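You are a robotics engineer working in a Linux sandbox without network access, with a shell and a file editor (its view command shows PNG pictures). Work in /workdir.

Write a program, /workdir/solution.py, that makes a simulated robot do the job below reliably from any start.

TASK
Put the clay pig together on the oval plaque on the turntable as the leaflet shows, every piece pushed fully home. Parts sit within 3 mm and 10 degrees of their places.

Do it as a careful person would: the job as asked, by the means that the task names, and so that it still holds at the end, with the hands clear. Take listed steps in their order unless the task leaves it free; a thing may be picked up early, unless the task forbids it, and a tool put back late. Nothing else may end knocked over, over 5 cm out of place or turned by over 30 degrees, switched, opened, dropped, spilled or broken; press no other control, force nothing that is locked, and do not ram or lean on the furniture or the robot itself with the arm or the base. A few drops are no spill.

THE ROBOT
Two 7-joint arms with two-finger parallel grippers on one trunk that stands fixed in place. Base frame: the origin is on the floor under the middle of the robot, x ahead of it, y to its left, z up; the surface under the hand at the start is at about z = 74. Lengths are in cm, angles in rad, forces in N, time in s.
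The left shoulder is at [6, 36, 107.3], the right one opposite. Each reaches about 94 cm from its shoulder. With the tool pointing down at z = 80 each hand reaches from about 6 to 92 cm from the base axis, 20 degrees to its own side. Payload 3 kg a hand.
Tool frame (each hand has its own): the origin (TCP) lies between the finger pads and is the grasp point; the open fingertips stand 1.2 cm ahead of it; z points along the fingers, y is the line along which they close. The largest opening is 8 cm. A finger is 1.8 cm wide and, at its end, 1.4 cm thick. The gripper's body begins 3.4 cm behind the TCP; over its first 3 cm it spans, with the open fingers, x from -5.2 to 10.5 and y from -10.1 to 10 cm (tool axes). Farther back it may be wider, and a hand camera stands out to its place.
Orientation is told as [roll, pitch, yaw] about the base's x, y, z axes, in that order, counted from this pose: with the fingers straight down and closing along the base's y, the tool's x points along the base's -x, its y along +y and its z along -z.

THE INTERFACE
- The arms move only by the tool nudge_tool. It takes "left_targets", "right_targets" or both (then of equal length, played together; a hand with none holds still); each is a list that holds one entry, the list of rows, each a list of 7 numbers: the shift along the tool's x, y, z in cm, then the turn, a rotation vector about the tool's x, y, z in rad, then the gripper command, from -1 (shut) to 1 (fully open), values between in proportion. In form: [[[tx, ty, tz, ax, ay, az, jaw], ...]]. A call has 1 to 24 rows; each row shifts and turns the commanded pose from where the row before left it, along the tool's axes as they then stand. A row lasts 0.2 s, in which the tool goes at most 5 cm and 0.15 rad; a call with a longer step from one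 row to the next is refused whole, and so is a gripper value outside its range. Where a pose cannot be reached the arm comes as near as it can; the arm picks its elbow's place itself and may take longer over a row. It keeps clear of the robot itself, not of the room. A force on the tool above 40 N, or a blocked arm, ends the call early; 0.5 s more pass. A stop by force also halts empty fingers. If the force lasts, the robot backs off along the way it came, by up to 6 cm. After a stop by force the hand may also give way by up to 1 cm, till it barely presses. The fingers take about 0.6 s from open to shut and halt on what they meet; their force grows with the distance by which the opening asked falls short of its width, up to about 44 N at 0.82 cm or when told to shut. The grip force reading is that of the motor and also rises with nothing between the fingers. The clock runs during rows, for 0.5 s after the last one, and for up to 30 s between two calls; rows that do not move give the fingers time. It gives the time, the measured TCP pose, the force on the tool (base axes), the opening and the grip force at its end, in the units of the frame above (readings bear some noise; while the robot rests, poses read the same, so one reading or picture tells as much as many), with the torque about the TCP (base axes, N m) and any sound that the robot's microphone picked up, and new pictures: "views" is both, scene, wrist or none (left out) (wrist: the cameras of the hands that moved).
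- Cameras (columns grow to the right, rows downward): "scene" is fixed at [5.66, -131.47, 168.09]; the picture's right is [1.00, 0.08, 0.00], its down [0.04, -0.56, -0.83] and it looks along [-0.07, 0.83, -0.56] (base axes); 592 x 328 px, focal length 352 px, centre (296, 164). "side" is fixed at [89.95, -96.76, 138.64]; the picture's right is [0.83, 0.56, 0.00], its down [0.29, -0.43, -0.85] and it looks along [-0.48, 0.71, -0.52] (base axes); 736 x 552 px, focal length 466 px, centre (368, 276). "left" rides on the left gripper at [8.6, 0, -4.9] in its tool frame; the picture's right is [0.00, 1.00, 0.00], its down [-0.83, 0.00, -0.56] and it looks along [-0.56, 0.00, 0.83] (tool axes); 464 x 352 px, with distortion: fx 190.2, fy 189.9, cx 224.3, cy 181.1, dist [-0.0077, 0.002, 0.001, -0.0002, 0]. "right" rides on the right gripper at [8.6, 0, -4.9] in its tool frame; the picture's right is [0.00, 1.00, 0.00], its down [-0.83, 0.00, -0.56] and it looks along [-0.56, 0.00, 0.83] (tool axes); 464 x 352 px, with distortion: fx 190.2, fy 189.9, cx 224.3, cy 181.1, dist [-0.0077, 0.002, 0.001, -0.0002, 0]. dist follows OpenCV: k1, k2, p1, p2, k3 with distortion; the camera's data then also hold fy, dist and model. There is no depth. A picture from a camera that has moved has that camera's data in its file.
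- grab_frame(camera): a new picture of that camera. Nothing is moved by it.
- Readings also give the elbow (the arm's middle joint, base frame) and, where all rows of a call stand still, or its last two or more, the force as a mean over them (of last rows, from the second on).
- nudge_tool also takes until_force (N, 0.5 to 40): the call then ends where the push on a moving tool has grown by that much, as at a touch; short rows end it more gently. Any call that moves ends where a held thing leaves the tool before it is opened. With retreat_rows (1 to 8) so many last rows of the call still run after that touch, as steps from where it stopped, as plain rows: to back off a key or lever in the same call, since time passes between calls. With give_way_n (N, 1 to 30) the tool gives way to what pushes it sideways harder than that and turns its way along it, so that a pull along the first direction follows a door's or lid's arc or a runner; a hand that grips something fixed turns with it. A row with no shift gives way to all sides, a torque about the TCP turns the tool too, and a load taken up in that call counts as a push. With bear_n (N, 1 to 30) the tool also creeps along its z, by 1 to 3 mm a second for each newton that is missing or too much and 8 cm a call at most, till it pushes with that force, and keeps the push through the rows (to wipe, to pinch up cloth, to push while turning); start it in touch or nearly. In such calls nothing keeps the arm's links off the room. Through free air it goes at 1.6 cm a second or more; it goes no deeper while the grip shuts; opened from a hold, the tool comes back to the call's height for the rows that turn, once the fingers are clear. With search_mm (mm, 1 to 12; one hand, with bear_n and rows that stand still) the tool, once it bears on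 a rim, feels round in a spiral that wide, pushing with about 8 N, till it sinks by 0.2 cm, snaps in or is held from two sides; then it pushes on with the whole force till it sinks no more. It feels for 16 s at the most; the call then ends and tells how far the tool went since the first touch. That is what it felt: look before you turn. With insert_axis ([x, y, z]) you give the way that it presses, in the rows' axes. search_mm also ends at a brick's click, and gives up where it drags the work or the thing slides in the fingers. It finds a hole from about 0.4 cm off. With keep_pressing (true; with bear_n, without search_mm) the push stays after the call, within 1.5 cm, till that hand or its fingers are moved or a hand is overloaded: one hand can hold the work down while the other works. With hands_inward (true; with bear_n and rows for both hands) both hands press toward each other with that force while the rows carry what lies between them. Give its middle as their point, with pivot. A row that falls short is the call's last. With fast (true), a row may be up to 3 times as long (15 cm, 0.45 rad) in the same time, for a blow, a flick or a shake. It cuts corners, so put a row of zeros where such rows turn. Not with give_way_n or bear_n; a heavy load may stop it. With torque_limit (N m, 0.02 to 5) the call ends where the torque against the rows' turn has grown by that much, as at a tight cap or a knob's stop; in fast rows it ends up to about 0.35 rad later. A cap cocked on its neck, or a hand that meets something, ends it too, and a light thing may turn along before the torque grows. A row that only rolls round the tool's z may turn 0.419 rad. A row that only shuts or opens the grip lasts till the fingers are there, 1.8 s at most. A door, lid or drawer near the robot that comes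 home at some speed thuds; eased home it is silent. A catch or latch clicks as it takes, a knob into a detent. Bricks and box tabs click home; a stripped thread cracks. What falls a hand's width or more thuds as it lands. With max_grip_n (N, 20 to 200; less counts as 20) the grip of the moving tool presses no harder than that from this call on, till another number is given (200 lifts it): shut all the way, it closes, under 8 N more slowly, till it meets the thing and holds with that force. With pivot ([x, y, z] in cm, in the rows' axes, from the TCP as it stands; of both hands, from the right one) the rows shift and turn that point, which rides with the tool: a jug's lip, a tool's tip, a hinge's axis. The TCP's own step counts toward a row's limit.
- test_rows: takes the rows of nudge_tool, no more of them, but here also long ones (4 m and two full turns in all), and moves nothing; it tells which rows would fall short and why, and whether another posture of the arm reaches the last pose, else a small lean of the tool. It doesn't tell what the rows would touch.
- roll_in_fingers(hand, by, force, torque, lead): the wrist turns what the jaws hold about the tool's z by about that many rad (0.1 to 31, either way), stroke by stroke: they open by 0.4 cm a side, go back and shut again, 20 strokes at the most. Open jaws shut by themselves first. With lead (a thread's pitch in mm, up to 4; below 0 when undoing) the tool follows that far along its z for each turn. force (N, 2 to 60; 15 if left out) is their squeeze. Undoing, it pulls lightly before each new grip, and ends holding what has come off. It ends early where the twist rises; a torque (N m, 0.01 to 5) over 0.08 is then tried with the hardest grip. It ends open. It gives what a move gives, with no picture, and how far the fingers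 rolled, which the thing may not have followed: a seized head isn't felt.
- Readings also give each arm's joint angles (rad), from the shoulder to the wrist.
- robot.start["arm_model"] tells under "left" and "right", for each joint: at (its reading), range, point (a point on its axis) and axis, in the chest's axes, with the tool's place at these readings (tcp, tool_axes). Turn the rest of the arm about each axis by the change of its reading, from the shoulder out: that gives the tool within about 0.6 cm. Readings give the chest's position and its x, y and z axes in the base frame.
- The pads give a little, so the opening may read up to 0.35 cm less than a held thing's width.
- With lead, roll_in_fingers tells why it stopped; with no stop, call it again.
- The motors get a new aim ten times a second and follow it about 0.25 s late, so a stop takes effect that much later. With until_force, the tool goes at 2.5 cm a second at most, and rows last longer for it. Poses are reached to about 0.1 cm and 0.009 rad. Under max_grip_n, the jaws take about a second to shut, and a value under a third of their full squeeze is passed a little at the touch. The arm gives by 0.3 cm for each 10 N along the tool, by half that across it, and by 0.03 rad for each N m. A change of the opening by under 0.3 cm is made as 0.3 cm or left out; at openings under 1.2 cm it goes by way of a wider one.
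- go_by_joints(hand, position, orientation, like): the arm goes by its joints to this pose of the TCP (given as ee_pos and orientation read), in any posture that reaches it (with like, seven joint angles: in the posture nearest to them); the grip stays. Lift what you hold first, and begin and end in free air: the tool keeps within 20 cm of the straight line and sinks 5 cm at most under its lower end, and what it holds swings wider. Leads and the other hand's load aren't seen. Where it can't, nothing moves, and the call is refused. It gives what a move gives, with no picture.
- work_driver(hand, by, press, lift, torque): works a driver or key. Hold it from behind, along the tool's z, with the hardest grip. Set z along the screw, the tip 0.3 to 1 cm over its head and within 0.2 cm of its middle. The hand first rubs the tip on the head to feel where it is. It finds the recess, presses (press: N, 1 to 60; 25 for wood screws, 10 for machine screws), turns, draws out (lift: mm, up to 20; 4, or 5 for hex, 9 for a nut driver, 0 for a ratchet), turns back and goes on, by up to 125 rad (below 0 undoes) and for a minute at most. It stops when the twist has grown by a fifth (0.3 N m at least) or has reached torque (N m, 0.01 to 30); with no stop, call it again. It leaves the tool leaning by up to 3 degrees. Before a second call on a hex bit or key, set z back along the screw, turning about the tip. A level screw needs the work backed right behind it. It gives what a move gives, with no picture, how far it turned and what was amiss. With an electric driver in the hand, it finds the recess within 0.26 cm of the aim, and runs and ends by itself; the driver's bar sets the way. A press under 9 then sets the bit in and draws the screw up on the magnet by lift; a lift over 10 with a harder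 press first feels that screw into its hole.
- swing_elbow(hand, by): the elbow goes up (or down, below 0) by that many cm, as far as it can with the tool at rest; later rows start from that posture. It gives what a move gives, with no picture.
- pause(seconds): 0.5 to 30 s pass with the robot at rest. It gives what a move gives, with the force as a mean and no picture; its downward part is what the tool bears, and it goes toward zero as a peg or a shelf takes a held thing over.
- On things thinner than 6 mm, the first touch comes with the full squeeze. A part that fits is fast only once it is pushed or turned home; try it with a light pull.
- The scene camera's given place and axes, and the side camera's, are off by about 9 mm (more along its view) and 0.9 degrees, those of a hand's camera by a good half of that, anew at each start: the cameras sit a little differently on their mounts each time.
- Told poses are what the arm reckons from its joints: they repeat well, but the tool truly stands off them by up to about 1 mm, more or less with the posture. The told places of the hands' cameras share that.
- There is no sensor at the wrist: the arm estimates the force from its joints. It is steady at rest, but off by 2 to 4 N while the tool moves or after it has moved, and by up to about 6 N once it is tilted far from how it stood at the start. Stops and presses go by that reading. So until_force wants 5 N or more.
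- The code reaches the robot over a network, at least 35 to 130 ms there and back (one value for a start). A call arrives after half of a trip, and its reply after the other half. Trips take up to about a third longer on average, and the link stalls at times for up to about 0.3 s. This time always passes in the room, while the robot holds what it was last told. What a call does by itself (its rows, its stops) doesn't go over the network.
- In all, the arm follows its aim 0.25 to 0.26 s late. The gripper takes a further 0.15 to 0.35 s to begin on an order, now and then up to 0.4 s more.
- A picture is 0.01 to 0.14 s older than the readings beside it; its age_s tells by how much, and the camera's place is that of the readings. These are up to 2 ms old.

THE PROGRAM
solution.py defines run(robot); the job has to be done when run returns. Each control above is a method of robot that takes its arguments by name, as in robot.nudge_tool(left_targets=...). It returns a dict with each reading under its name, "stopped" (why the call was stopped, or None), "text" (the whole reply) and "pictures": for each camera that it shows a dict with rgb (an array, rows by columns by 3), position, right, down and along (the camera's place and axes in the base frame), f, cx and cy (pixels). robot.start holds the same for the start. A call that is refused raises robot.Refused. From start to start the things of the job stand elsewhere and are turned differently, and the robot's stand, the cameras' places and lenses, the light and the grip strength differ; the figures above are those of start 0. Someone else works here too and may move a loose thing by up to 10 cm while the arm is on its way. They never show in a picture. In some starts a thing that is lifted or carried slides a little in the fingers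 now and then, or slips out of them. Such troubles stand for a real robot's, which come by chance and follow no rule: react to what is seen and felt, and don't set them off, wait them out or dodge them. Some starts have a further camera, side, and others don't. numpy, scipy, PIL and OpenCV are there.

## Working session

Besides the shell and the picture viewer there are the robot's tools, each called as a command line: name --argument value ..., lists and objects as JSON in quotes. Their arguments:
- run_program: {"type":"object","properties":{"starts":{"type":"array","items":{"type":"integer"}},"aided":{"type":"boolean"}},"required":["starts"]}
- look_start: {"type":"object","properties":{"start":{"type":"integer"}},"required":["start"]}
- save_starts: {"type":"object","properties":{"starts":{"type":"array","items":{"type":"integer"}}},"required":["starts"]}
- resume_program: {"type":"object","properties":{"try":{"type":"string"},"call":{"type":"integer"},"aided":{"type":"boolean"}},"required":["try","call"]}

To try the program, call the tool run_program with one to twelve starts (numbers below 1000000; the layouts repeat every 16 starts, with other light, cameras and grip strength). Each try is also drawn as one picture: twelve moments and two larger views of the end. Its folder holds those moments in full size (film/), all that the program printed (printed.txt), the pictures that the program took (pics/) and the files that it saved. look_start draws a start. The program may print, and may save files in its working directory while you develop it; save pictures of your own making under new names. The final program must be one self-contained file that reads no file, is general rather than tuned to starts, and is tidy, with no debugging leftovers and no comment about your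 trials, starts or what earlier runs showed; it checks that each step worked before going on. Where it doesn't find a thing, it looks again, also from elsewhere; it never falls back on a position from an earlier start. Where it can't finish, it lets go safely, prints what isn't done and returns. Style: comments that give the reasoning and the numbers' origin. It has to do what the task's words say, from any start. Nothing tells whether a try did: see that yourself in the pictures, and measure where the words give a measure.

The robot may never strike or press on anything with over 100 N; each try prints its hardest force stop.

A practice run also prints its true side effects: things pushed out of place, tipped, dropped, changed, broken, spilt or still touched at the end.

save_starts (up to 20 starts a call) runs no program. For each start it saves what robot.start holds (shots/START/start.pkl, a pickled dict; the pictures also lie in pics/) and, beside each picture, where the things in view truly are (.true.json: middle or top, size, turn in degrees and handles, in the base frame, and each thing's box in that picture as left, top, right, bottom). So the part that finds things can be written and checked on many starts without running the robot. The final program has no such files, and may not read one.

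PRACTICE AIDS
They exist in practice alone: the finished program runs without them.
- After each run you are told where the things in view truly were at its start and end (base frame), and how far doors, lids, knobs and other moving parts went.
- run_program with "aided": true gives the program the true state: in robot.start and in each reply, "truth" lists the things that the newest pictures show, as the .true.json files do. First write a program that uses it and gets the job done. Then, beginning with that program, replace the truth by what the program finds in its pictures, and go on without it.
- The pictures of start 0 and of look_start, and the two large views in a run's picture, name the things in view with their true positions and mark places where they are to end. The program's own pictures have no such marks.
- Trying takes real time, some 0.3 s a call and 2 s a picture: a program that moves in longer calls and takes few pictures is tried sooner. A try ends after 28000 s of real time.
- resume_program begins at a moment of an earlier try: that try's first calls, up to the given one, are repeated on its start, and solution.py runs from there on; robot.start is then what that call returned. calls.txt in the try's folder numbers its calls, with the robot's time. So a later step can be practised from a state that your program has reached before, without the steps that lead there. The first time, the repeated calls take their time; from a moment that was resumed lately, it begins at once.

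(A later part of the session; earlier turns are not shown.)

```bash
cd /workdir; cat src/a_maths.py src/b_kin.py src/c_solid.py src/d_parts.py
```

```text
import functools
import itertools
from dataclasses import dataclass, field

import cv2
import numpy as np
from scipy import interpolate, linalg, ndimage, optimize
from scipy.sparse.csgraph import shortest_path
from scipy.spatial import ConvexHull
from scipy.spatial.transform import Rotation

# ----------------------------------------------------------------------------------------------
# Poses: 4 x 4 matrices, cm and rad
# ----------------------------------------------------------------------------------------------
DEG = np.pi / 180
EX, EY, EZ = np.eye(3)
TOOL_DOWN = np.diag([-1.0, 1.0, -1.0])      # the tool's axes at roll = pitch = yaw = 0
HANDS = ("left", "right")


def unit(v):
    v = np.asarray(v, float)
    return v / np.maximum(np.linalg.norm(v, axis=-1, keepdims=True), 1e-12)


def grid(*axes):
    """All combinations of the values on the axes, one to a row."""
    return np.stack(np.meshgrid(*axes, indexing="ij"), -1).reshape(-1, len(axes))


def turn(vector):
    return Rotation.from_rotvec(np.asarray(vector, float)).as_matrix()


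def turn_vector(matrix):
    return Rotation.from_matrix(matrix).as_rotvec()


def about(axis, angles):
    """Rotation matrices about coordinate axis 0, 1 or 2, for an array of angles."""
    angles = np.asarray(angles, float)
    i, j = (axis + 1) % 3, (axis + 2) % 3
    out = np.zeros(angles.shape + (3, 3))
    out[..., axis, axis] = 1
    out[..., i, i] = out[..., j, j] = np.cos(angles)
    out[..., j, i] = np.sin(angles)
    out[..., i, j] = -out[..., j, i]
    return out


def pose(rot=np.eye(3), at=(0, 0, 0)):
    rot, at = np.asarray(rot, float), np.asarray(at, float)
    out = np.zeros(np.broadcast_shapes(rot.shape[:-2], at.shape[:-1]) + (4, 4))
    out[..., :3, :3], out[..., :3, 3], out[..., 3, 3] = rot, at, 1
    return out


def inverse(T):
    rot = np.swapaxes(T[..., :3, :3], -1, -2)
    return pose(rot, -(rot @ T[..., :3, 3:])[..., 0])


def place(T, points):
    """The points (n x 3, or one) as they lie when their frame has the pose T (one, or a stack)."""
    points = np.asarray(points, float)
    if points.ndim == 1:
        return T[..., :3, :3] @ points + T[..., :3, 3]
    return points @ np.swapaxes(T[..., :3, :3], -1, -2) + T[..., None, :3, 3]


def shifted(T, by):
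    out = np.array(T)
    out[..., :3, 3] += by
    return out


def frame_from(z, x_near):
    """Axes with the given z, and x as near as may be to x_near."""
    z = unit(z)
    y = unit(np.cross(z, x_near))
    return np.stack([np.cross(y, z), y, np.broadcast_to(z, y.shape)], -1)


def angle_between(a, b):
    return np.arccos(np.clip(np.sum(unit(a) * unit(b), -1), -1, 1))


def turn_between(A, B):
    return np.arccos(np.clip((np.sum(A[..., :3, :3] * B[..., :3, :3], (-1, -2)) - 1) / 2, -1, 1))


def wrap(angle):
    return (angle + np.pi) % (2 * np.pi) - np.pi


def blend(A, B, shares):
    """Poses on the straight way from A to B."""
    shares = np.asarray(shares, float)[:, None]
    swing = turn_vector(A[:3, :3].T @ B[:3, :3])
    return pose(A[:3, :3] @ turn(shares * swing), A[:3, 3] + shares * (B[:3, 3] - A[:3, 3]))


# ----------------------------------------------------------------------------------------------
# The arms' kinematics. The lengths are those of robot.start["arm_model"] with all joints at zero,
# where the arm stands straight up and its joints turn about z, y, z, y, z, y, z.
# ----------------------------------------------------------------------------------------------
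UPPER_ARM = np.array([8.25, 0, 31.6])       # shoulder to elbow
FOREARM = np.array([-8.25, 0, 38.4])        # elbow to wrist
WRIST_TO_TCP = np.array([-8.8, 0, 20.7])
JOINT_MARGIN = 0.12                         # kept from each joint's end, so that short moves still fit


class Arm:
    def __init__(self, hand, start):
        model = start["arm_model"][hand]
        self.hand = hand
        self.side = 1 if hand == "left" else -1
        self.shoulder = np.add(start["chest position"], model["point"][0])
        self.sign = np.where(np.arange(7) % 2, 1, np.sign(model["axis"][0][2]))
        self.low, self.high = np.array(model["range"]).T

    def links(self, q):
        """The frames of the elbow, the forearm's end, the wrist and the tool, for joint angles q."""
        a = np.asarray(q) * self.sign
        upper = about(2, a[..., 0]) @ about(1, a[..., 1]) @ about(2, a[..., 2])
        lower = upper @ about(1, a[..., 3])
        twisted = lower @ about(2, a[..., 4])
        wrist = twisted @ about(1, a[..., 5])
        elbow_at = self.shoulder + upper @ UPPER_ARM
        wrist_at = elbow_at + lower @ FOREARM
        return (pose(lower, elbow_at), pose(twisted, wrist_at), pose(wrist, wrist_at),
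                pose(wrist @ about(2, a[..., 6]), wrist_at + wrist @ WRIST_TO_TCP))

    def tool(self, q):
        return self.links(q)[3]

    def postures(self, T, samples=110):
        """All joint angles that give the tool the pose T. With the last joint fixed the rest
        follows in closed form, so that joint is stepped through its range."""
        last = np.linspace(self.low[6], self.high[6], samples) * self.sign[6]
        wrist = T[:3, :3] @ about(2, -last)
        reach = T[:3, 3] - wrist @ WRIST_TO_TCP - self.shoulder
        upper, fore = np.linalg.norm(UPPER_ARM), np.linalg.norm(FOREARM)
        cosine = (np.sum(reach ** 2, 1) - upper ** 2 - fore ** 2) / (2 * upper * fore)
        bend = (np.arccos(np.clip(cosine, -1, 1)) + np.arctan2(UPPER_ARM[0], UPPER_ARM[2])
                - np.arctan2(FOREARM[0], FOREARM[2]))
        in_forearm = about(1, -bend) @ UPPER_ARM + FOREARM
        in_wrist = np.einsum("nji,nj->ni", wrist, reach)
        sine = -in_wrist[:, 1] / np.minimum(in_forearm[:, 0], -1e-6)
        keep = np.flatnonzero((np.abs(cosine) < 0.985) & (np.abs(sine) < 1))   # never quite stretched
        twist = np.arcsin(sine[keep])
        twist, keep = np.r_[twist, wrap(np.pi - twist)], np.r_[keep, keep]
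        nod = wrap(np.arctan2(in_forearm[keep, 0] * np.cos(twist), in_forearm[keep, 2])
                   - np.arctan2(in_wrist[keep, 0], in_wrist[keep, 2]))
        r = wrist[keep] @ about(1, -nod) @ about(2, -twist) @ about(1, -bend[keep])
        lean = np.arccos(np.clip(r[:, 2, 2], -1, 1))
        first, third = np.arctan2(r[:, 1, 2], r[:, 0, 2]), np.arctan2(r[:, 2, 1], -r[:, 2, 0])
        rest = np.c_[bend[keep], twist, nod, last[keep]]
        q = np.r_[np.c_[first, lean, third, rest],
                  np.c_[wrap(first + np.pi), -lean, wrap(third + np.pi), rest]] * self.sign
        return q[np.all((q > self.low + JOINT_MARGIN) & (q < self.high - JOINT_MARGIN), 1)]

    def awkwardness(self, q):
        """Small for an elbow that stands up over the line from shoulder to wrist, for an arm that is
        not stretched and for joints far from their ends."""
        room = np.minimum(q - self.low, self.high - q)
        return (0.5 * q[..., 0] ** 2 + 0.8 * q[..., 2] ** 2 + 0.3 * q[..., 4] ** 2
                + 6 * np.sum(np.maximum(0.5 - room, 0) ** 2, -1)
                + 6 * np.maximum(1.15 - q[..., 3], 0) ** 2)

    def follow(self, q, poses):
        """Joint angles along a run of tool poses when each step moves the joints least, as the
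        robot's own straight moves roughly do; None where that leaves the joints' ranges."""
        out = []
        for T in poses:
            for _ in range(8):
                near = self.tool(q + np.r_[np.zeros((1, 7)), 1e-4 * np.eye(7)])
                miss = np.c_[(T[:3, 3] - near[:, :3, 3]) / 30,
                             turn_vector(T[:3, :3] @ np.swapaxes(near[:, :3, :3], 1, 2))]
                if np.linalg.norm(miss[0]) < 1e-3:
                    break
                slope = (miss[0] - miss[1:]).T / 1e-4
                q = q + slope.T @ np.linalg.solve(slope @ slope.T + 1e-4 * np.eye(6), miss[0])
            else:
                return None
            if np.any(q < self.low + 0.03) or np.any(q > self.high - 0.03) or q[3] < 0.7:
                return None
            out.append(q)
        return np.array(out)


# ----------------------------------------------------------------------------------------------
# Shapes: every thing is a few convex solids, each of one colour
# ----------------------------------------------------------------------------------------------
def skin_of(triangles, spacing):
    """Points on the triangles, one to each cell of a grid that fine."""
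    n = int(np.linalg.norm(triangles - np.roll(triangles, 1, 1), axis=2).max() / spacing) + 1
    shares = np.array([(i, j, n - i - j) for i in range(n + 1) for j in range(n + 1 - i)]) / n
    points = np.r_[triangles.reshape(-1, 3), (shares @ triangles).reshape(-1, 3)]
    return points[np.unique(np.round(points / spacing), axis=0, return_index=True)[1]].astype(np.float32)


class Solid:
    def __init__(self, points, colour):
        hull = ConvexHull(points)
        self.points, self.colour = np.asarray(points, float)[hull.vertices], colour
        self.planes = np.unique(hull.equations.round(5), axis=0).astype(np.float32)
        self.middle = (self.points.min(0) + self.points.max(0)) / 2
        self.radius = np.linalg.norm(self.points - self.middle, axis=1).max()
        self.skin = skin_of(hull.points[hull.simplices], 0.3 if self.radius < 6 else 0.6)

    def outside(self, points):
        """Roughly how far the points lie outside it; below zero inside."""
        return (points @ self.planes[:, :3].T + self.planes[:, 3]).max(-1)

    def entry(self, origin, rays):
        """How far along each unit ray from origin the solid begins; infinite where it is missed."""
        out = np.full(len(rays), np.inf)
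        along = rays @ (self.middle - origin)
        hits = np.flatnonzero(np.sum((self.middle - origin) ** 2) - along ** 2 < self.radius ** 2)
        depths = -np.float32(self.planes[:, :3] @ origin + self.planes[:, 3])
        for near in np.array_split(hits, len(hits) * len(depths) // 100000 + 1) if len(hits) else ():
            slope = np.float32(rays[near]) @ self.planes[:, :3].T
            t = depths / np.where(slope == 0, 1e-12, slope)
            first, last = np.where(slope < 0, t, -np.inf).max(1), np.where(slope >= 0, t, np.inf).min(1)
            out[near] = np.where((first < last) & (last > 0), first, np.inf)
        return out


def lathe(profile, stretch=1.0, sides=28, rings=0):
    """Points of a shape turned about z from (height, radius) pairs; stretch scales its y."""
    z, r = np.array(profile, float).T
    if rings:
        steps = np.linspace(0, len(z) - 1, rings)
        z, r = interpolate.CubicSpline(np.arange(len(z)), np.c_[z, r])(steps).T
    a = 2 * np.pi * np.arange(sides) / sides
    return np.stack([np.outer(r, np.cos(a)), stretch * np.outer(r, np.sin(a)),
                     np.outer(z, np.ones(sides))], -1).reshape(-1, 3)


def ball(at, radii):
    a = np.linspace(0.15, np.pi - 0.15, 7)
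    return lathe(np.c_[np.cos(a), np.sin(a)], sides=12) * radii * 1.015 + at


def box(low, high):
    return np.array(list(itertools.product(*zip(low, high))), float)


def cut(points, faces):
    """The points, with those beyond the faces (poses, z outward) drawn in toward the middle."""
    centre = points.mean(0)
    for face in faces:
        over = (points - centre) @ face[:3, 2] / ((face[:3, 3] - centre) @ face[:3, 2])
        points = centre + (points - centre) / np.maximum(over, 1)[:, None]
    return points


def mark(face, radius, stretch=1.0, sides=14):
    """A dark spot on a face: the mouth of a hole or a painted mark."""
    return Solid(place(face, lathe([(0, radius), (0.03, radius)], stretch, sides)), "dark")


def face_at(at, azimuth, elevation):
    """A face of the pig, which looks along -y; azimuth 90 is its +x side (degrees). The face's z
    points outward and its x lies level, or across the pig where it faces sideways or up."""
    a, e = azimuth * DEG, elevation * DEG
    out = np.array([np.sin(a) * np.cos(e), -np.cos(a) * np.cos(e), np.sin(e)])
    return pose(frame_from(out, EX), at)


@dataclass(eq=False)
class Thing:
    kind: str
    solids: list
    T: np.ndarray


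# ----------------------------------------------------------------------------------------------
# The kit. Sizes are the parts' outlines as the hand cameras show them; profiles are (height,
# radius). A part's origin is the middle of the face that it sits on, its z points away from that
# face, and the pig looks along -y.
# ----------------------------------------------------------------------------------------------
DOWEL = 1.22                # how far dowels and pegs stand out
DOWEL_RADIUS = 0.275
HOLE_RADIUS = 0.29
PLAQUE_TOP, ROD_TOP, ROD_AT = 1.32, 10.0, 1.2
BODY_TOP, COLLAR_TOP, HEAD_TOP = 5.51, 1.155, 4.68
PEGS = {"trotter": [(2.62, -3.62), (-2.62, -3.62)], "apple": [(5.74, 0)]}
ARM_FACES = [face_at((s * 1.70, -1.58, 3.63), s * 46, 25.5) for s in (1, -1)]
TAIL_FACE = face_at((0, 2.6, 1.8), 180, 18)
EAR_FACES = [face_at((s * 1.945, 0, 3.81), s * 90, 41) for s in (1, -1)]
SNOUT_FACE = face_at((0, -2.37, 2.17), 0, 20)
HAT_FACE = pose(at=(0, 0, HEAD_TOP))
UNDERSIDE = pose(about(0, np.pi))


def rounded(profile, stretch=1.0, sides=28):
    return lathe(profile, stretch, sides, rings=2 * len(profile) - 1)


def pin(foot, tip):
    """A dowel or peg on the z axis, chamfered at its tip."""
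    shoulder = tip - 0.19 * np.sign(tip - foot)
    return lathe([(foot, DOWEL_RADIUS), (shoulder, DOWEL_RADIUS), (tip, DOWEL_RADIUS - 0.125)], sides=16)


def make_shapes():
    dowel = Solid(pin(0, -DOWEL), "wood")
    torso = cut(rounded([(0, 1.85), (0.6, 2.49), (1.4, 2.77), (2.3, 2.79), (3.3, 2.70), (4.4, 2.35),
                         (BODY_TOP, 1.58)], sides=48), ARM_FACES)
    head_faces = EAR_FACES + [SNOUT_FACE, HAT_FACE]
    skull = cut(rounded([(0, 1.55), (0.5, 2.09), (1.2, 2.53), (2.1, 2.73), (3.1, 2.585), (4.0, 2.16),
                         (HEAD_TOP + 0.02, 1.23)], sides=48), head_faces)
    rod = np.r_[box((-0.4, -0.4, PLAQUE_TOP), (0.4, 0.4, ROD_TOP - 0.25)),
                box((-0.17, -0.17, ROD_TOP - 0.1), (0.17, 0.17, ROD_TOP))]
    return {
        "plaque": [Solid(lathe([(0, 7.93), (PLAQUE_TOP - 0.35, 7.93), (PLAQUE_TOP, 7.63)], 0.784, 48), "cream"),
                   Solid(rod + (0, ROD_AT, 0), "wood")]
        + [Solid(pin(0, 1.27) + (*at, PLAQUE_TOP), "wood") for at in PEGS["trotter"] + PEGS["apple"]],
        "body": [Solid(cut(torso, [TAIL_FACE]), "clay"),
                 Solid(torso[(torso[:, 2] > 3.7) & (torso[:, 1] > 0)], "clay"),
                 mark(pose(about(2, np.pi / 4), (0, 0, BODY_TOP)), 0.594, sides=4)]
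        + [mark(face, HOLE_RADIUS) for face in ARM_FACES + [TAIL_FACE]],
        "head": [Solid(skull, "clay")] + [mark(face, HOLE_RADIUS) for face in head_faces]
        + [Solid(ball((s * 1.147, -2.05, 3.6), 0.235), "dark") for s in (1, -1)],
        "collar": [Solid(rounded([(0, 1.79), (0.58, 2.1), (COLLAR_TOP, 1.875)]), "red"),
                   mark(pose(at=(0, 0, COLLAR_TOP)), 0.63), mark(UNDERSIDE, 0.63)],
        "apple": [Solid(rounded([(0, 0.86), (0.4, 1.09), (1.0, 1.29), (1.6, 1.32), (2.16, 1.1), (2.43, 0.6),
                                 (2.5, 0.05)]), "red"),
                  Solid(ball((0, 0, 2.62), (0.13, 0.13, 0.35)), "dark"), mark(UNDERSIDE, HOLE_RADIUS)],
        "trotter": [Solid(rounded([(0, 0.9), (0.4, 1.12), (0.9, 1.21), (1.4, 1.15), (1.9, 0.86), (2.12, 0.42),
                                   (2.2, 0.03)], 1.364), "clay"), mark(UNDERSIDE, HOLE_RADIUS)],
        "arm": [Solid(rounded([(0, 0.70), (0.7, 0.83), (1.5, 0.865), (2.1, 0.83), (2.69, 0.68), (2.94, 0.35),
                               (3.04, 0.03)]), "clay"), dowel],
        "ear": [Solid(rounded([(0, 0.856), (0.4, 1.02), (0.9, 1.09), (1.5, 0.99), (2.1, 0.67), (2.72, 0.17)],
                              0.55), "clay"), dowel],
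        "snout": [Solid(rounded([(0, 1.04), (0.73, 1.146), (1.46, 1.01)]), "clay"), dowel]
        + [mark(pose(at=(s * 0.42, 0, 1.46)), 0.2, 1.45) for s in (1, -1)],
        "tail": [Solid(lathe([(0, 0.65), (2.19, 0.667)]), "clay"), dowel],
        "hat": [Solid(rounded([(0, 0.90), (0.5, 0.90), (1.1, 0.85), (1.7, 0.70), (2.4, 0.45)]), "red"), dowel,
                Solid(lathe([(2.4, 0.45), (2.8, 0.2)]), "red"), Solid(ball((0, 0, 2.99), 0.28), "white")],
    }


SHAPES = make_shapes()


@dataclass
class Kind:
    waist: float            # the height at which the part is widest, and so is gripped
    width: float            # across x there
    depth: float            # across y there
    turns: int              # in how many turns about z it looks the same; 0 for a round part
    stroke: float           # how far it slides from the first touch till it is home


KINDS = {
    "body": Kind(2.9, 5.5, 5.5, 1, ROD_TOP - PLAQUE_TOP),
    "apple": Kind(1.35, 2.6, 2.6, 0, 1.27),
    "trotter": Kind(1.0, 2.35, 3.2, 1, 1.27),
    "arm": Kind(1.5, 1.68, 1.68, 0, DOWEL),
    "collar": Kind(0.6, 4.1, 4.1, 0, ROD_TOP - PLAQUE_TOP - BODY_TOP),
    "tail": Kind(1.15, 1.35, 1.35, 0, DOWEL),
    "head": Kind(2.15, 5.35, 5.35, 1, ROD_TOP - PLAQUE_TOP - BODY_TOP - COLLAR_TOP),
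    "snout": Kind(0.73, 2.25, 2.25, 2, DOWEL),
    "ear": Kind(0.95, 2.13, 1.2, 2, DOWEL),
    "hat": Kind(0.6, 1.8, 1.8, 0, DOWEL),
}


def make_steps():
    """The leaflet's order: each part's kind and its place in the plaque's frame."""
    body = pose(at=(0, ROD_AT, PLAQUE_TOP))
    collar = shifted(body, BODY_TOP * EZ)
    head = shifted(collar, COLLAR_TOP * EZ)
    return ([("body", body)]
            + [(kind, pose(at=(*at, PLAQUE_TOP))) for kind in ("apple", "trotter") for at in PEGS[kind]]
            + [("arm", body @ face) for face in ARM_FACES]
            + [("collar", collar), ("tail", body @ TAIL_FACE), ("head", head), ("snout", head @ SNOUT_FACE)]
            + [("ear", head @ face) for face in EAR_FACES] + [("hat", head @ HAT_FACE)])


STEPS = make_steps()


def thing_at(kind, T):
    return Thing(kind, SHAPES[kind], T)
```

```bash
cd /workdir; cat src/e_view.py src/f_room.py
```

```text
# ----------------------------------------------------------------------------------------------
# Pictures, and fitting shapes to their edges
# ----------------------------------------------------------------------------------------------
def step(x):
    return 0.5 + 0.5 * np.tanh(x)


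class View:
    """A hand camera's picture. Colours are told by ratios, which shade leaves alone: warmth,
    log(R / B), is 0.6 on the wood and 0.1 on the clay; redness is 0 on both and 0.27 on red parts."""

    def __init__(self, picture, hand, T, balance=(1, 1, 1)):
        self.hand, self.T = hand, T
        self.focal = np.array([picture["f"], picture.get("fy", picture["f"])])
        self.centre = np.array([picture["cx"], picture["cy"]])
        self.dist = np.array(picture.get("dist", np.zeros(5)), float)
        self.rgb = picture["rgb"] * np.array(balance, np.float32)
        self.size = np.array(self.rgb.shape[1::-1])
        self.screens = []           # the fingers: things that hide others in this picture only

    def project(self, points, T=None):
        """Pixels of points given in the base frame, or in a frame with the pose T."""
        p = place(inverse(self.T) if T is None else inverse(self.T) @ T, points)
        return self.pixels(p)

    def pixels(self, p):
        depth = np.maximum(p[..., 2], 0.5)
        x, y = p[..., 0] / depth, p[..., 1] / depth
        k1, k2, p1, p2, k3 = self.dist
        r = np.minimum(x * x + y * y, 4)
        grow = 1 + r * (k1 + r * (k2 + r * k3))
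        return np.stack([x * grow + 2 * p1 * x * y + p2 * (r + 2 * x * x),
                         y * grow + p1 * (r + 2 * y * y) + 2 * p2 * x * y], -1) * self.focal + self.centre

    def rays(self, pixels):
        flat = (pixels - self.centre) / self.focal
        for _ in range(2):
            flat = flat + (pixels - self.pixels(np.c_[flat, np.ones(len(flat))])) / self.focal
        return unit(np.c_[flat, np.ones(len(flat))] @ self.T[:3, :3].T)

    def holds(self, pixels, border=2):
        return np.all((pixels > border) & (pixels < self.size - 1 - border), -1)

    def coarse_rays(self):
        return self.rays(grid(*[np.arange(1.5, n, 4) for n in self.size[::-1]])[:, ::-1])

    def spread(self, values):
        """A value to each of the coarse rays, as a picture."""
        return cv2.resize(values.reshape(-1, len(np.arange(1.5, self.size[0], 4))).astype(np.float32), tuple(self.size))

    def covered(self, things):
        """A mask of the pixels that the things and the fingers fill, with a margin."""
        hit = first_hits(self.screens + list(things), self.T[:3, 3], self.coarse_rays())[0]
        return cv2.dilate(self.spread(np.isfinite(hit)), np.ones((5, 5))) > 0.3

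    def scale(self, point):
        """Pixels to the cm at that point."""
        return self.focal[0] / np.linalg.norm(point - self.T[:3, 3], axis=-1)

    def sample(self, pixels, image=None):
        flat = pixels.reshape(-1, 2).astype(np.float32)
        image = self.rgb if image is None else image
        if not len(flat):
            return np.zeros(pixels.shape[:-1] + image.shape[2:])
        out = [cv2.remap(image, flat[None, i:i + 30000], None, cv2.INTER_LINEAR,
                         borderMode=cv2.BORDER_REPLICATE)[0] for i in range(0, len(flat), 30000)]
        return np.concatenate(out).reshape(pixels.shape[:-1] + image.shape[2:])


def tones(rgb):
    """Lightness, warmth and redness. The 6 keeps the grain of dark pixels out of the ratios."""
    r, g, b = np.moveaxis(np.log(rgb + 6), -1, 0)
    return (r + g + b) / 3, r - b, (r - g) - 0.62 * (g - b)


def looks_like(colour, light, warmth, redness):
    if colour in ("clay", "white", "cream", "paper"):
        return step((0.38 - warmth) / 0.07) * step((0.14 - redness) / 0.05)
    if colour == "red":
        return step((redness - 0.13) / 0.05)
    if colour == "wood":
        return step((warmth - 0.27) / 0.08) * step((0.15 - redness) / 0.05)
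    return np.ones_like(light)


def first_hits(things, origin, rays, but=None):
    """For each ray the distance to the first solid that it meets, and that solid's colour."""
    distance, colour = np.full(len(rays), np.inf), np.full(len(rays), "", "U5")
    for thing in things:
        own, own_rays = place(inverse(thing.T), origin), rays @ thing.T[:3, :3]
        for solid in thing.solids:
            if but is None or thing is not but[0] or solid is not but[1]:
                t = solid.entry(own, own_rays)
                colour[t < distance] = solid.colour
                distance = np.minimum(distance, t)
    return distance, colour


def outline(view, thing, others, spacing=2.0):
    """The thing's edges as they should show: points in its own frame, the outward direction in the
    picture, and the colour inside. Hidden edges are left out, and those against the same colour."""
    points, normals, colours = [np.zeros((0, 3))], [np.zeros((0, 2))], []
    eye = view.T[:3, 3]
    around = [thing] + view.screens + list(others)
    for solid in thing.solids:
        seen = place(inverse(view.T) @ thing.T, solid.points)
        uv = view.pixels(seen)
        if solid.colour == "vague" or seen[:, 2].min() < 1 or np.any(uv.max(0) < 0) or np.any(uv.min(0) > view.size):
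            continue
        ring = cv2.convexHull(uv.astype(np.float32), returnPoints=False).ravel()
        ring = np.r_[ring, ring[0]]
        length = np.r_[0, np.cumsum(np.linalg.norm(np.diff(uv[ring], axis=0), axis=1))]
        if length[-1] < 5:
            continue
        count = int(np.clip(length[-1] / spacing, 8, 110))
        s = (np.arange(count) + 0.5) * length[-1] / count
        ahead, behind = (np.c_[[np.interp((s + d) % length[-1], length, c) for c in uv[ring].T]].T
                         for d in (0.7, -0.7))
        normal = unit((ahead - behind) @ [[0, -1], [1, 0]])
        own = np.c_[[np.interp(s, length, c) for c in solid.points[ring].T]].T
        world, pixels = place(thing.T, own), view.project(own, thing.T)
        keep = view.holds(pixels, 3)
        if not keep.any():
            continue
        own, normal, world, pixels = own[keep], normal[keep], world[keep], pixels[keep]
        far = np.linalg.norm(world - eye, axis=1)
        distance, colour = first_hits(around, eye, view.rays(np.r_[pixels, pixels + 1.5 * normal]), (thing, solid))
        (on, beside), behind = distance.reshape(2, -1), colour[len(own):]
        keep = (on > far - 0.04) & (beside > far - 0.6) & (behind != solid.colour)
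        points.append(own[keep])
        normals.append(normal[keep])
        colours += [solid.colour] * keep.sum()
    return np.concatenate(points), np.concatenate(normals), np.array(colours, "U5")


def find_edges(view, pixels, normals, colours, reach):
    """For each expected edge point: how many pixels outward the edge really is, and a weight."""
    offsets = np.arange(-np.ceil(reach) - 2, np.ceil(reach) + 2.1, 0.5)
    line = pixels[:, None] + offsets[:, None] * normals[:, None]
    beside = 0.7 * normals[:, None] @ [[0, -1], [1, 0]]
    rgb = (view.sample(line - beside) + view.sample(line + beside)) / 2
    tone = np.stack(tones(rgb), -1)
    inner, change = tone[:, 1:-7], tone[:, 6:-2] - tone[:, 2:-6]
    strength = np.linalg.norm(change * [0.8, 1.6, 3.0], axis=-1)
    for colour in set(colours):
        rows = colours == colour
        if colour == "dark":
            strength[rows] = np.maximum(change[rows, :, 0], 0)
        else:
            strength[rows] *= looks_like(colour, *np.moveaxis(inner[rows], -1, 0))
    best = np.argmax(strength * np.exp(-0.5 * (offsets[4:-4] / reach) ** 2), 1)
    rows = np.arange(len(pixels))
    # The edge lies where the colour is halfway between those 2 px to either side.
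    window = rgb[rows[:, None], best[:, None] + np.arange(9)]
    span = window[:, :2].mean(1) - window[:, -2:].mean(1)
    share = np.einsum("nsc,nc->ns", window - window[:, -2:].mean(1)[:, None], span)
    share /= np.maximum(np.sum(span ** 2, 1), 1)[:, None]
    fine = np.clip(0.5 * share[:, 1:-1].sum(1) - 1.75, -1, 1)
    return offsets[4:-4][best] + fine, step((strength[rows, best] - 0.16) / 0.06)


def match_edges(view, thing, others, reach):
    """The thing's outline points, their outward directions, where the edges are and their weights."""
    points, normals, colours = outline(view, thing, others)
    if not len(points):
        return points, normals, normals, np.zeros(0)
    pixels = view.project(points, thing.T)
    offsets, weights = find_edges(view, pixels, normals, colours, reach)
    return points, normals, pixels + offsets[:, None] * normals, weights


def belief(shift, swing, axes=np.eye(3)):
    """The weight of a first guess, from its spread along (cm) and about (rad) three axes."""
    both = np.kron(np.eye(2), axes)
    return both @ np.diag(1 / np.r_[np.broadcast_to(shift, 3), np.broadcast_to(swing, 3)] ** 2) @ both.T


def middle(thing):
    return place(thing.T, thing.solids[0].middle)


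def fit(things, views, others, beliefs, reaches=(4, 2.5, 1.5), mount_belief=None):
    """Moves the things till their outlines lie on the pictures' edges, looking as many pixels to
    either side as each of reaches says. With mount_belief the cameras' seats on their hands are
    corrected too. Returns, for each thing, how many outline points found their edge, of how many."""
    mounts = HANDS * (mount_belief is not None)
    weight = linalg.block_diag(*beliefs, *[mount_belief] * len(mounts))
    moved = np.zeros(len(weight))
    for reach in reaches:
        matches = [(i, view, *match_edges(view, thing, [t for t in things if t is not thing] + list(others), reach))
                   for i, thing in enumerate(things) for view in views]
        for _ in range(4):
            normal, pull, tally = weight.copy(), -weight @ moved, np.zeros((len(things), 2))
            for i, view, points, normals, edges, trust in matches:
                world = place(things[i].T, points)
                p = place(inverse(view.T), world)
                miss = np.sum((edges - view.pixels(p)) * normals, 1)
                slope = normals * view.focal / p[:, 2:]
                slope = np.c_[slope, -np.sum(slope * p[:, :2], 1) / p[:, 2]]
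                in_base = slope @ view.T[:3, :3].T
                rows = np.zeros((len(p), len(weight) // 6, 6))
                rows[:, i] = np.c_[in_base, np.cross(world - middle(things[i]), in_base)]
                if mounts:
                    rows[:, len(things) + mounts.index(view.hand)] = -np.c_[slope, np.cross(p, slope)]
                rows = rows.reshape(len(p), len(weight))
                # Wrong edges are many pixels off and right ones a fraction of one.
                w = trust / (1 + (miss / (0.4 * reach)) ** 2)
                normal += rows.T @ (w[:, None] * rows)
                pull += rows.T @ (w * miss)
                tally[i] += np.sum(trust * np.exp(-0.5 * (miss / 0.8) ** 2)), len(miss)
            change = np.linalg.solve(normal, pull)
            moved += change
            for thing, d in zip(things, change.reshape(-1, 6)):
                pivot = middle(thing)
                thing.T = pose(turn(d[3:]), pivot + d[:3]) @ shifted(thing.T, -pivot)
            for view in views if mounts else ():
                d = change.reshape(-1, 6)[len(things) + mounts.index(view.hand)]
                view.T = view.T @ pose(turn(d[3:]), d[:3])
    return tally


# ----------------------------------------------------------------------------------------------
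# What the arms have to keep clear of
# ----------------------------------------------------------------------------------------------
TABLE_Z, BOARD_Z, BLOCK_Z, PLATE_Z = 74.0, 74.9, 76.7, 80.9
BOARD_HALF = np.array([16.0, 45.0])         # the ware board, with the turntable in its middle
PLATE_RADIUS, PLATE_THICKNESS, FOOT_RADIUS = 14.0, 1.2, 9.0
BLOCK_HALF = 8.5
BLOCK_HOLES = [(x, y) for x in (-6, 6) for y in (-6, 0, 6)] + [(0, 0)]
WALL_Y = 61.0                               # from the turntable's middle
LEAFLET_SIZE, LEAFLET_SLOPE = (42.0, 29.7), 60 * DEG    # an A3 sheet
TABLE_FRONT, TABLE_BACK, TABLE_END = -20.5, 36.0, -55.0     # the part of it that is in reach

# The origins lie in the middles of the plate's and the block's tops and of the leaflet's lower edge.
# Solids of the colour "vague" only hide things: the turntable's foot and the leaflet's stand.
SHAPES["turntable"] = [Solid(lathe([(-PLATE_THICKNESS, PLATE_RADIUS), (0, PLATE_RADIUS)], sides=72), "white"),
                       Solid(lathe([(BOARD_Z - PLATE_Z, FOOT_RADIUS), (-PLATE_THICKNESS, FOOT_RADIUS)]), "vague")]
SHAPES["block"] = ([Solid(box((-BLOCK_HALF, -BLOCK_HALF, BOARD_Z - BLOCK_Z), (BLOCK_HALF, BLOCK_HALF, 0)), "wood")]
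                   + [mark(pose(at=(x, y, 0)), HOLE_RADIUS) for x, y in BLOCK_HOLES])
SHAPES["leaflet"] = [Solid(box((0, y, low), (0.1, y + LEAFLET_SIZE[0] / 3, high)), "paper")
                     for y in LEAFLET_SIZE[0] * (np.arange(3) / 3 - 0.5)
                     for low, high in ((0, 10), (10, LEAFLET_SIZE[1]))]
SHAPES["leaflet"].append(Solid([(x, y * LEAFLET_SIZE[0], z) for y in (-0.5, 0.5)
                                for x, z in ((0.2, 0), (0.2, LEAFLET_SIZE[1]), (19, 11))], "vague"))

# Boxes (low and high corner) in the tool's frame; those of the palm have 3 mm to spare. A finger's
# y counts from its pad, and it thickens from 1.4 cm at the tip to 2.6 cm at the root.
FINGER = np.array([[(-0.9, 0, 0.2), (0.9, 1.6, 1.2)], [(-0.95, 0, -1.4), (0.95, 2.1, 0.2)],
                   [(-1.1, 0, -3.4), (1.1, 2.7, -1.4)]], np.float32)
PALM = np.array([[(-2.4, -10.6, -5.5), (2.4, 10.6, -3.15)], [(-3.0, -10.6, -8), (3.0, 10.6, -5.5)],
                 [(-3.5, -10.6, -12.6), (3.5, 10.6, -8)], [(-5.5, -2.2, -9.8), (-2, 2.2, -4.2)],
                 [(6.9, -2.2, -8.9), (11.5, 2.2, -4.7)], [(3, -1.2, -10.6), (7.5, 1.2, -6.8)]], np.float32)
# Balls (x, y, z, radius) round the arm, in the four frames of Arm.links.
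ARM_BALLS = [np.array(balls, float) for balls in (
    [(0, 5.5, 0, 6.3), (0, -5.5, 0, 6.3), (-6, 0, 5, 6.5), (-8.25, 0, 11, 6.2), (-8.25, 0, 17, 6)],
    [(0, 5, -17, 5), (0, 8, -11, 4), (0, 9, -6, 4), (0, 8.2, 0, 5.5), (0, 2, 0, 5.6)],
    [(-8.8, 0, -3.5, 5.2), (-8.8, 0, 2, 5.2), (-4, 0, 0, 5.8)],
    [(0, 0, -14, 4.6), (0, -6, -13, 3.0)])]
BALL_RADII = np.concatenate(ARM_BALLS)[:, 3] + 1.0
SHAPES["finger"] = [Solid(box(low - 0.1, high + 0.1), "vague") for low, high in FINGER]
SHAPES["palm"] = [Solid(box(*PALM[0]), "vague")]


def fingers_at(tool, gap):
    return [thing_at("palm", tool)] + [thing_at("finger", tool @ pose(about(2, a)) @ pose(at=gap / 2 * EY))
                                       for a in (0, np.pi)]


def box_skin(boxes, spacing):
    points = []
    for low, high in boxes:
        axes = [np.linspace(a, b, int((b - a) / spacing) + 2) for a, b in zip(low, high)]
        grid = np.stack(np.meshgrid(*axes), -1).reshape(-1, 3)
        points.append(grid[np.any(np.isclose(grid, low) | np.isclose(grid, high), 1)])
    return np.concatenate(points).astype(np.float32)


FINGER_SKIN, PALM_SKIN = box_skin(FINGER, 1.0), box_skin(PALM, 2.2)


def gripper_skin(gap):
    finger = FINGER_SKIN + np.float32([0, gap / 2, 0])
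    return np.r_[finger, finger * np.float32([1, -1, 1]), PALM_SKIN]


def outside_box(x, y, z, low, high):
    """How far points lie outside a box, along the axis on which they are farthest out."""
    return np.maximum(np.maximum(np.maximum(low[0] - x, x - high[0]), np.maximum(low[1] - y, y - high[1])),
                      np.maximum(low[2] - z, z - high[2]))


def outside_gripper(points, gap, fingers=True):
    """The same for the whole gripper, of points in the tool's frame."""
    x, y, z = points[..., 0], np.abs(points[..., 1]), points[..., 2]
    boxes = list(PALM) + list(FINGER + np.float32([0, gap / 2, 0])) * fingers
    return np.minimum.reduce([outside_box(x, y, z, *corners) for corners in boxes])


def arm_balls(arm, q):
    return np.concatenate([place(frame, balls[:, :3]) for frame, balls in zip(arm.links(q), ARM_BALLS)], -2)


def skin(thing):
    """Points on the thing, in its own frame."""
    return np.concatenate([solid.skin for solid in thing.solids if solid.colour != "dark"])


def clearance_to(thing, tools, gap, fingers=True, enough=2.0):
    """For each tool pose how far the gripper stays from the thing, up to enough."""
    points, out = skin(thing), np.full(len(tools), enough)
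    centre = (points.min(0) + points.max(0)) / 2
    local = (inverse(tools) @ thing.T).astype(np.float32)
    rough = outside_gripper(place(local, centre), gap, fingers) - np.linalg.norm(points - centre, axis=1).max()
    near = np.flatnonzero(rough < enough)
    for some in np.array_split(near, len(near) * len(points) // 100000 + 1) if len(near) else ():
        out[some] = np.minimum(outside_gripper(place(local[some], points), gap, fingers).min(1), enough)
    return out


class Room:
    """The furniture and the kit."""

    def __init__(self, turntable, block, leaflet, plaque):
        self.turntable, self.block, self.leaflet, self.plaque = turntable, block, leaflet, plaque
        self.built, self.loose = [], []

    @property
    def centre(self):
        return self.turntable.T[:2, 3]

    def furniture(self):
        return [self.turntable, self.block, self.leaflet]

    def things(self):
        return [self.plaque] + self.built + self.loose

    def floor(self, points, inset=0.0):
        """The height of the top that lies under the points, of which each counts that much smaller."""
        flat = points[..., :2] - self.centre
        on_block = np.abs(place(inverse(self.block.T), points)[..., :2]).max(-1) < BLOCK_HALF - inset
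        return np.where(on_block, BLOCK_Z, np.where(np.all(np.abs(flat) < BOARD_HALF - inset, -1), BOARD_Z, TABLE_Z))

    def on_table(self, points):
        x, y = np.moveaxis(points[..., :2] - self.centre, -1, 0)
        return (x > TABLE_FRONT) & (x < TABLE_BACK) & (y > TABLE_END) & (y < WALL_Y)

    def distance(self, points):
        """How far the points are from the furniture."""
        x, y, z = np.moveaxis(points, -1, 0)
        radius = np.hypot(x - np.float32(self.centre[0]), y - np.float32(self.centre[1]))
        half = LEAFLET_SIZE[0] / 2 + 0.5        # the leaflet and its stand, with 0.5 cm to spare
        boxes = [(np.eye(4), np.r_[self.centre - BOARD_HALF, 0], np.r_[self.centre + BOARD_HALF, BOARD_Z]),
                 (self.block.T, (-BLOCK_HALF, -BLOCK_HALF, -9), (BLOCK_HALF, BLOCK_HALF, 0)),
                 (self.leaflet.T, (-0.5, -half, -1), (25, half, LEAFLET_SIZE[1] + 0.5))]
        return np.minimum.reduce(
            [z - TABLE_Z, np.float32(self.centre[1] + WALL_Y) - y,
             np.maximum(radius - PLATE_RADIUS - 0.2, np.abs(z - PLATE_Z + PLATE_THICKNESS / 2) - PLATE_THICKNESS / 2),
             np.maximum(radius - FOOT_RADIUS, z - PLATE_Z)]
            + [outside_box(*np.moveaxis(place(inverse(T).astype(np.float32), points), -1, 0),
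                           np.float32(low), np.float32(high)) for T, low, high in boxes])

    def clearance(self, tools, gap, but=(), floor=-np.inf):
        """For each tool pose how far the gripper stays from everything; poses that fall under floor
        are not looked at further."""
        points, out = gripper_skin(gap), np.zeros(len(tools))
        for i in range(0, len(tools), 200):
            out[i:i + 200] = self.distance(place(tools[i:i + 200].astype(np.float32), points)).min(1)
        for thing in self.things():
            alive = out > floor
            if thing not in but and alive.any():
                out[alive] = np.minimum(out[alive], clearance_to(thing, tools[alive], gap))
        return out

    def ball_clearance(self, centres, radii):
        """The same for sets of balls, of which the last axis but one runs through a set."""
        out = self.distance(centres)
        bounds = [place(thing.T, solid.points) for thing in self.things() for solid in thing.solids
                  if solid.colour != "dark"]
        if bounds:
            low, high = np.array([(p.min(0), p.max(0)) for p in bounds]).swapaxes(0, 1)
            beyond = np.maximum(np.maximum(low - centres[..., None, :], centres[..., None, :] - high), 0)
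            out = np.minimum(out, np.linalg.norm(beyond, axis=-1).min(-1))
        return (out - radii).min(-1)
```

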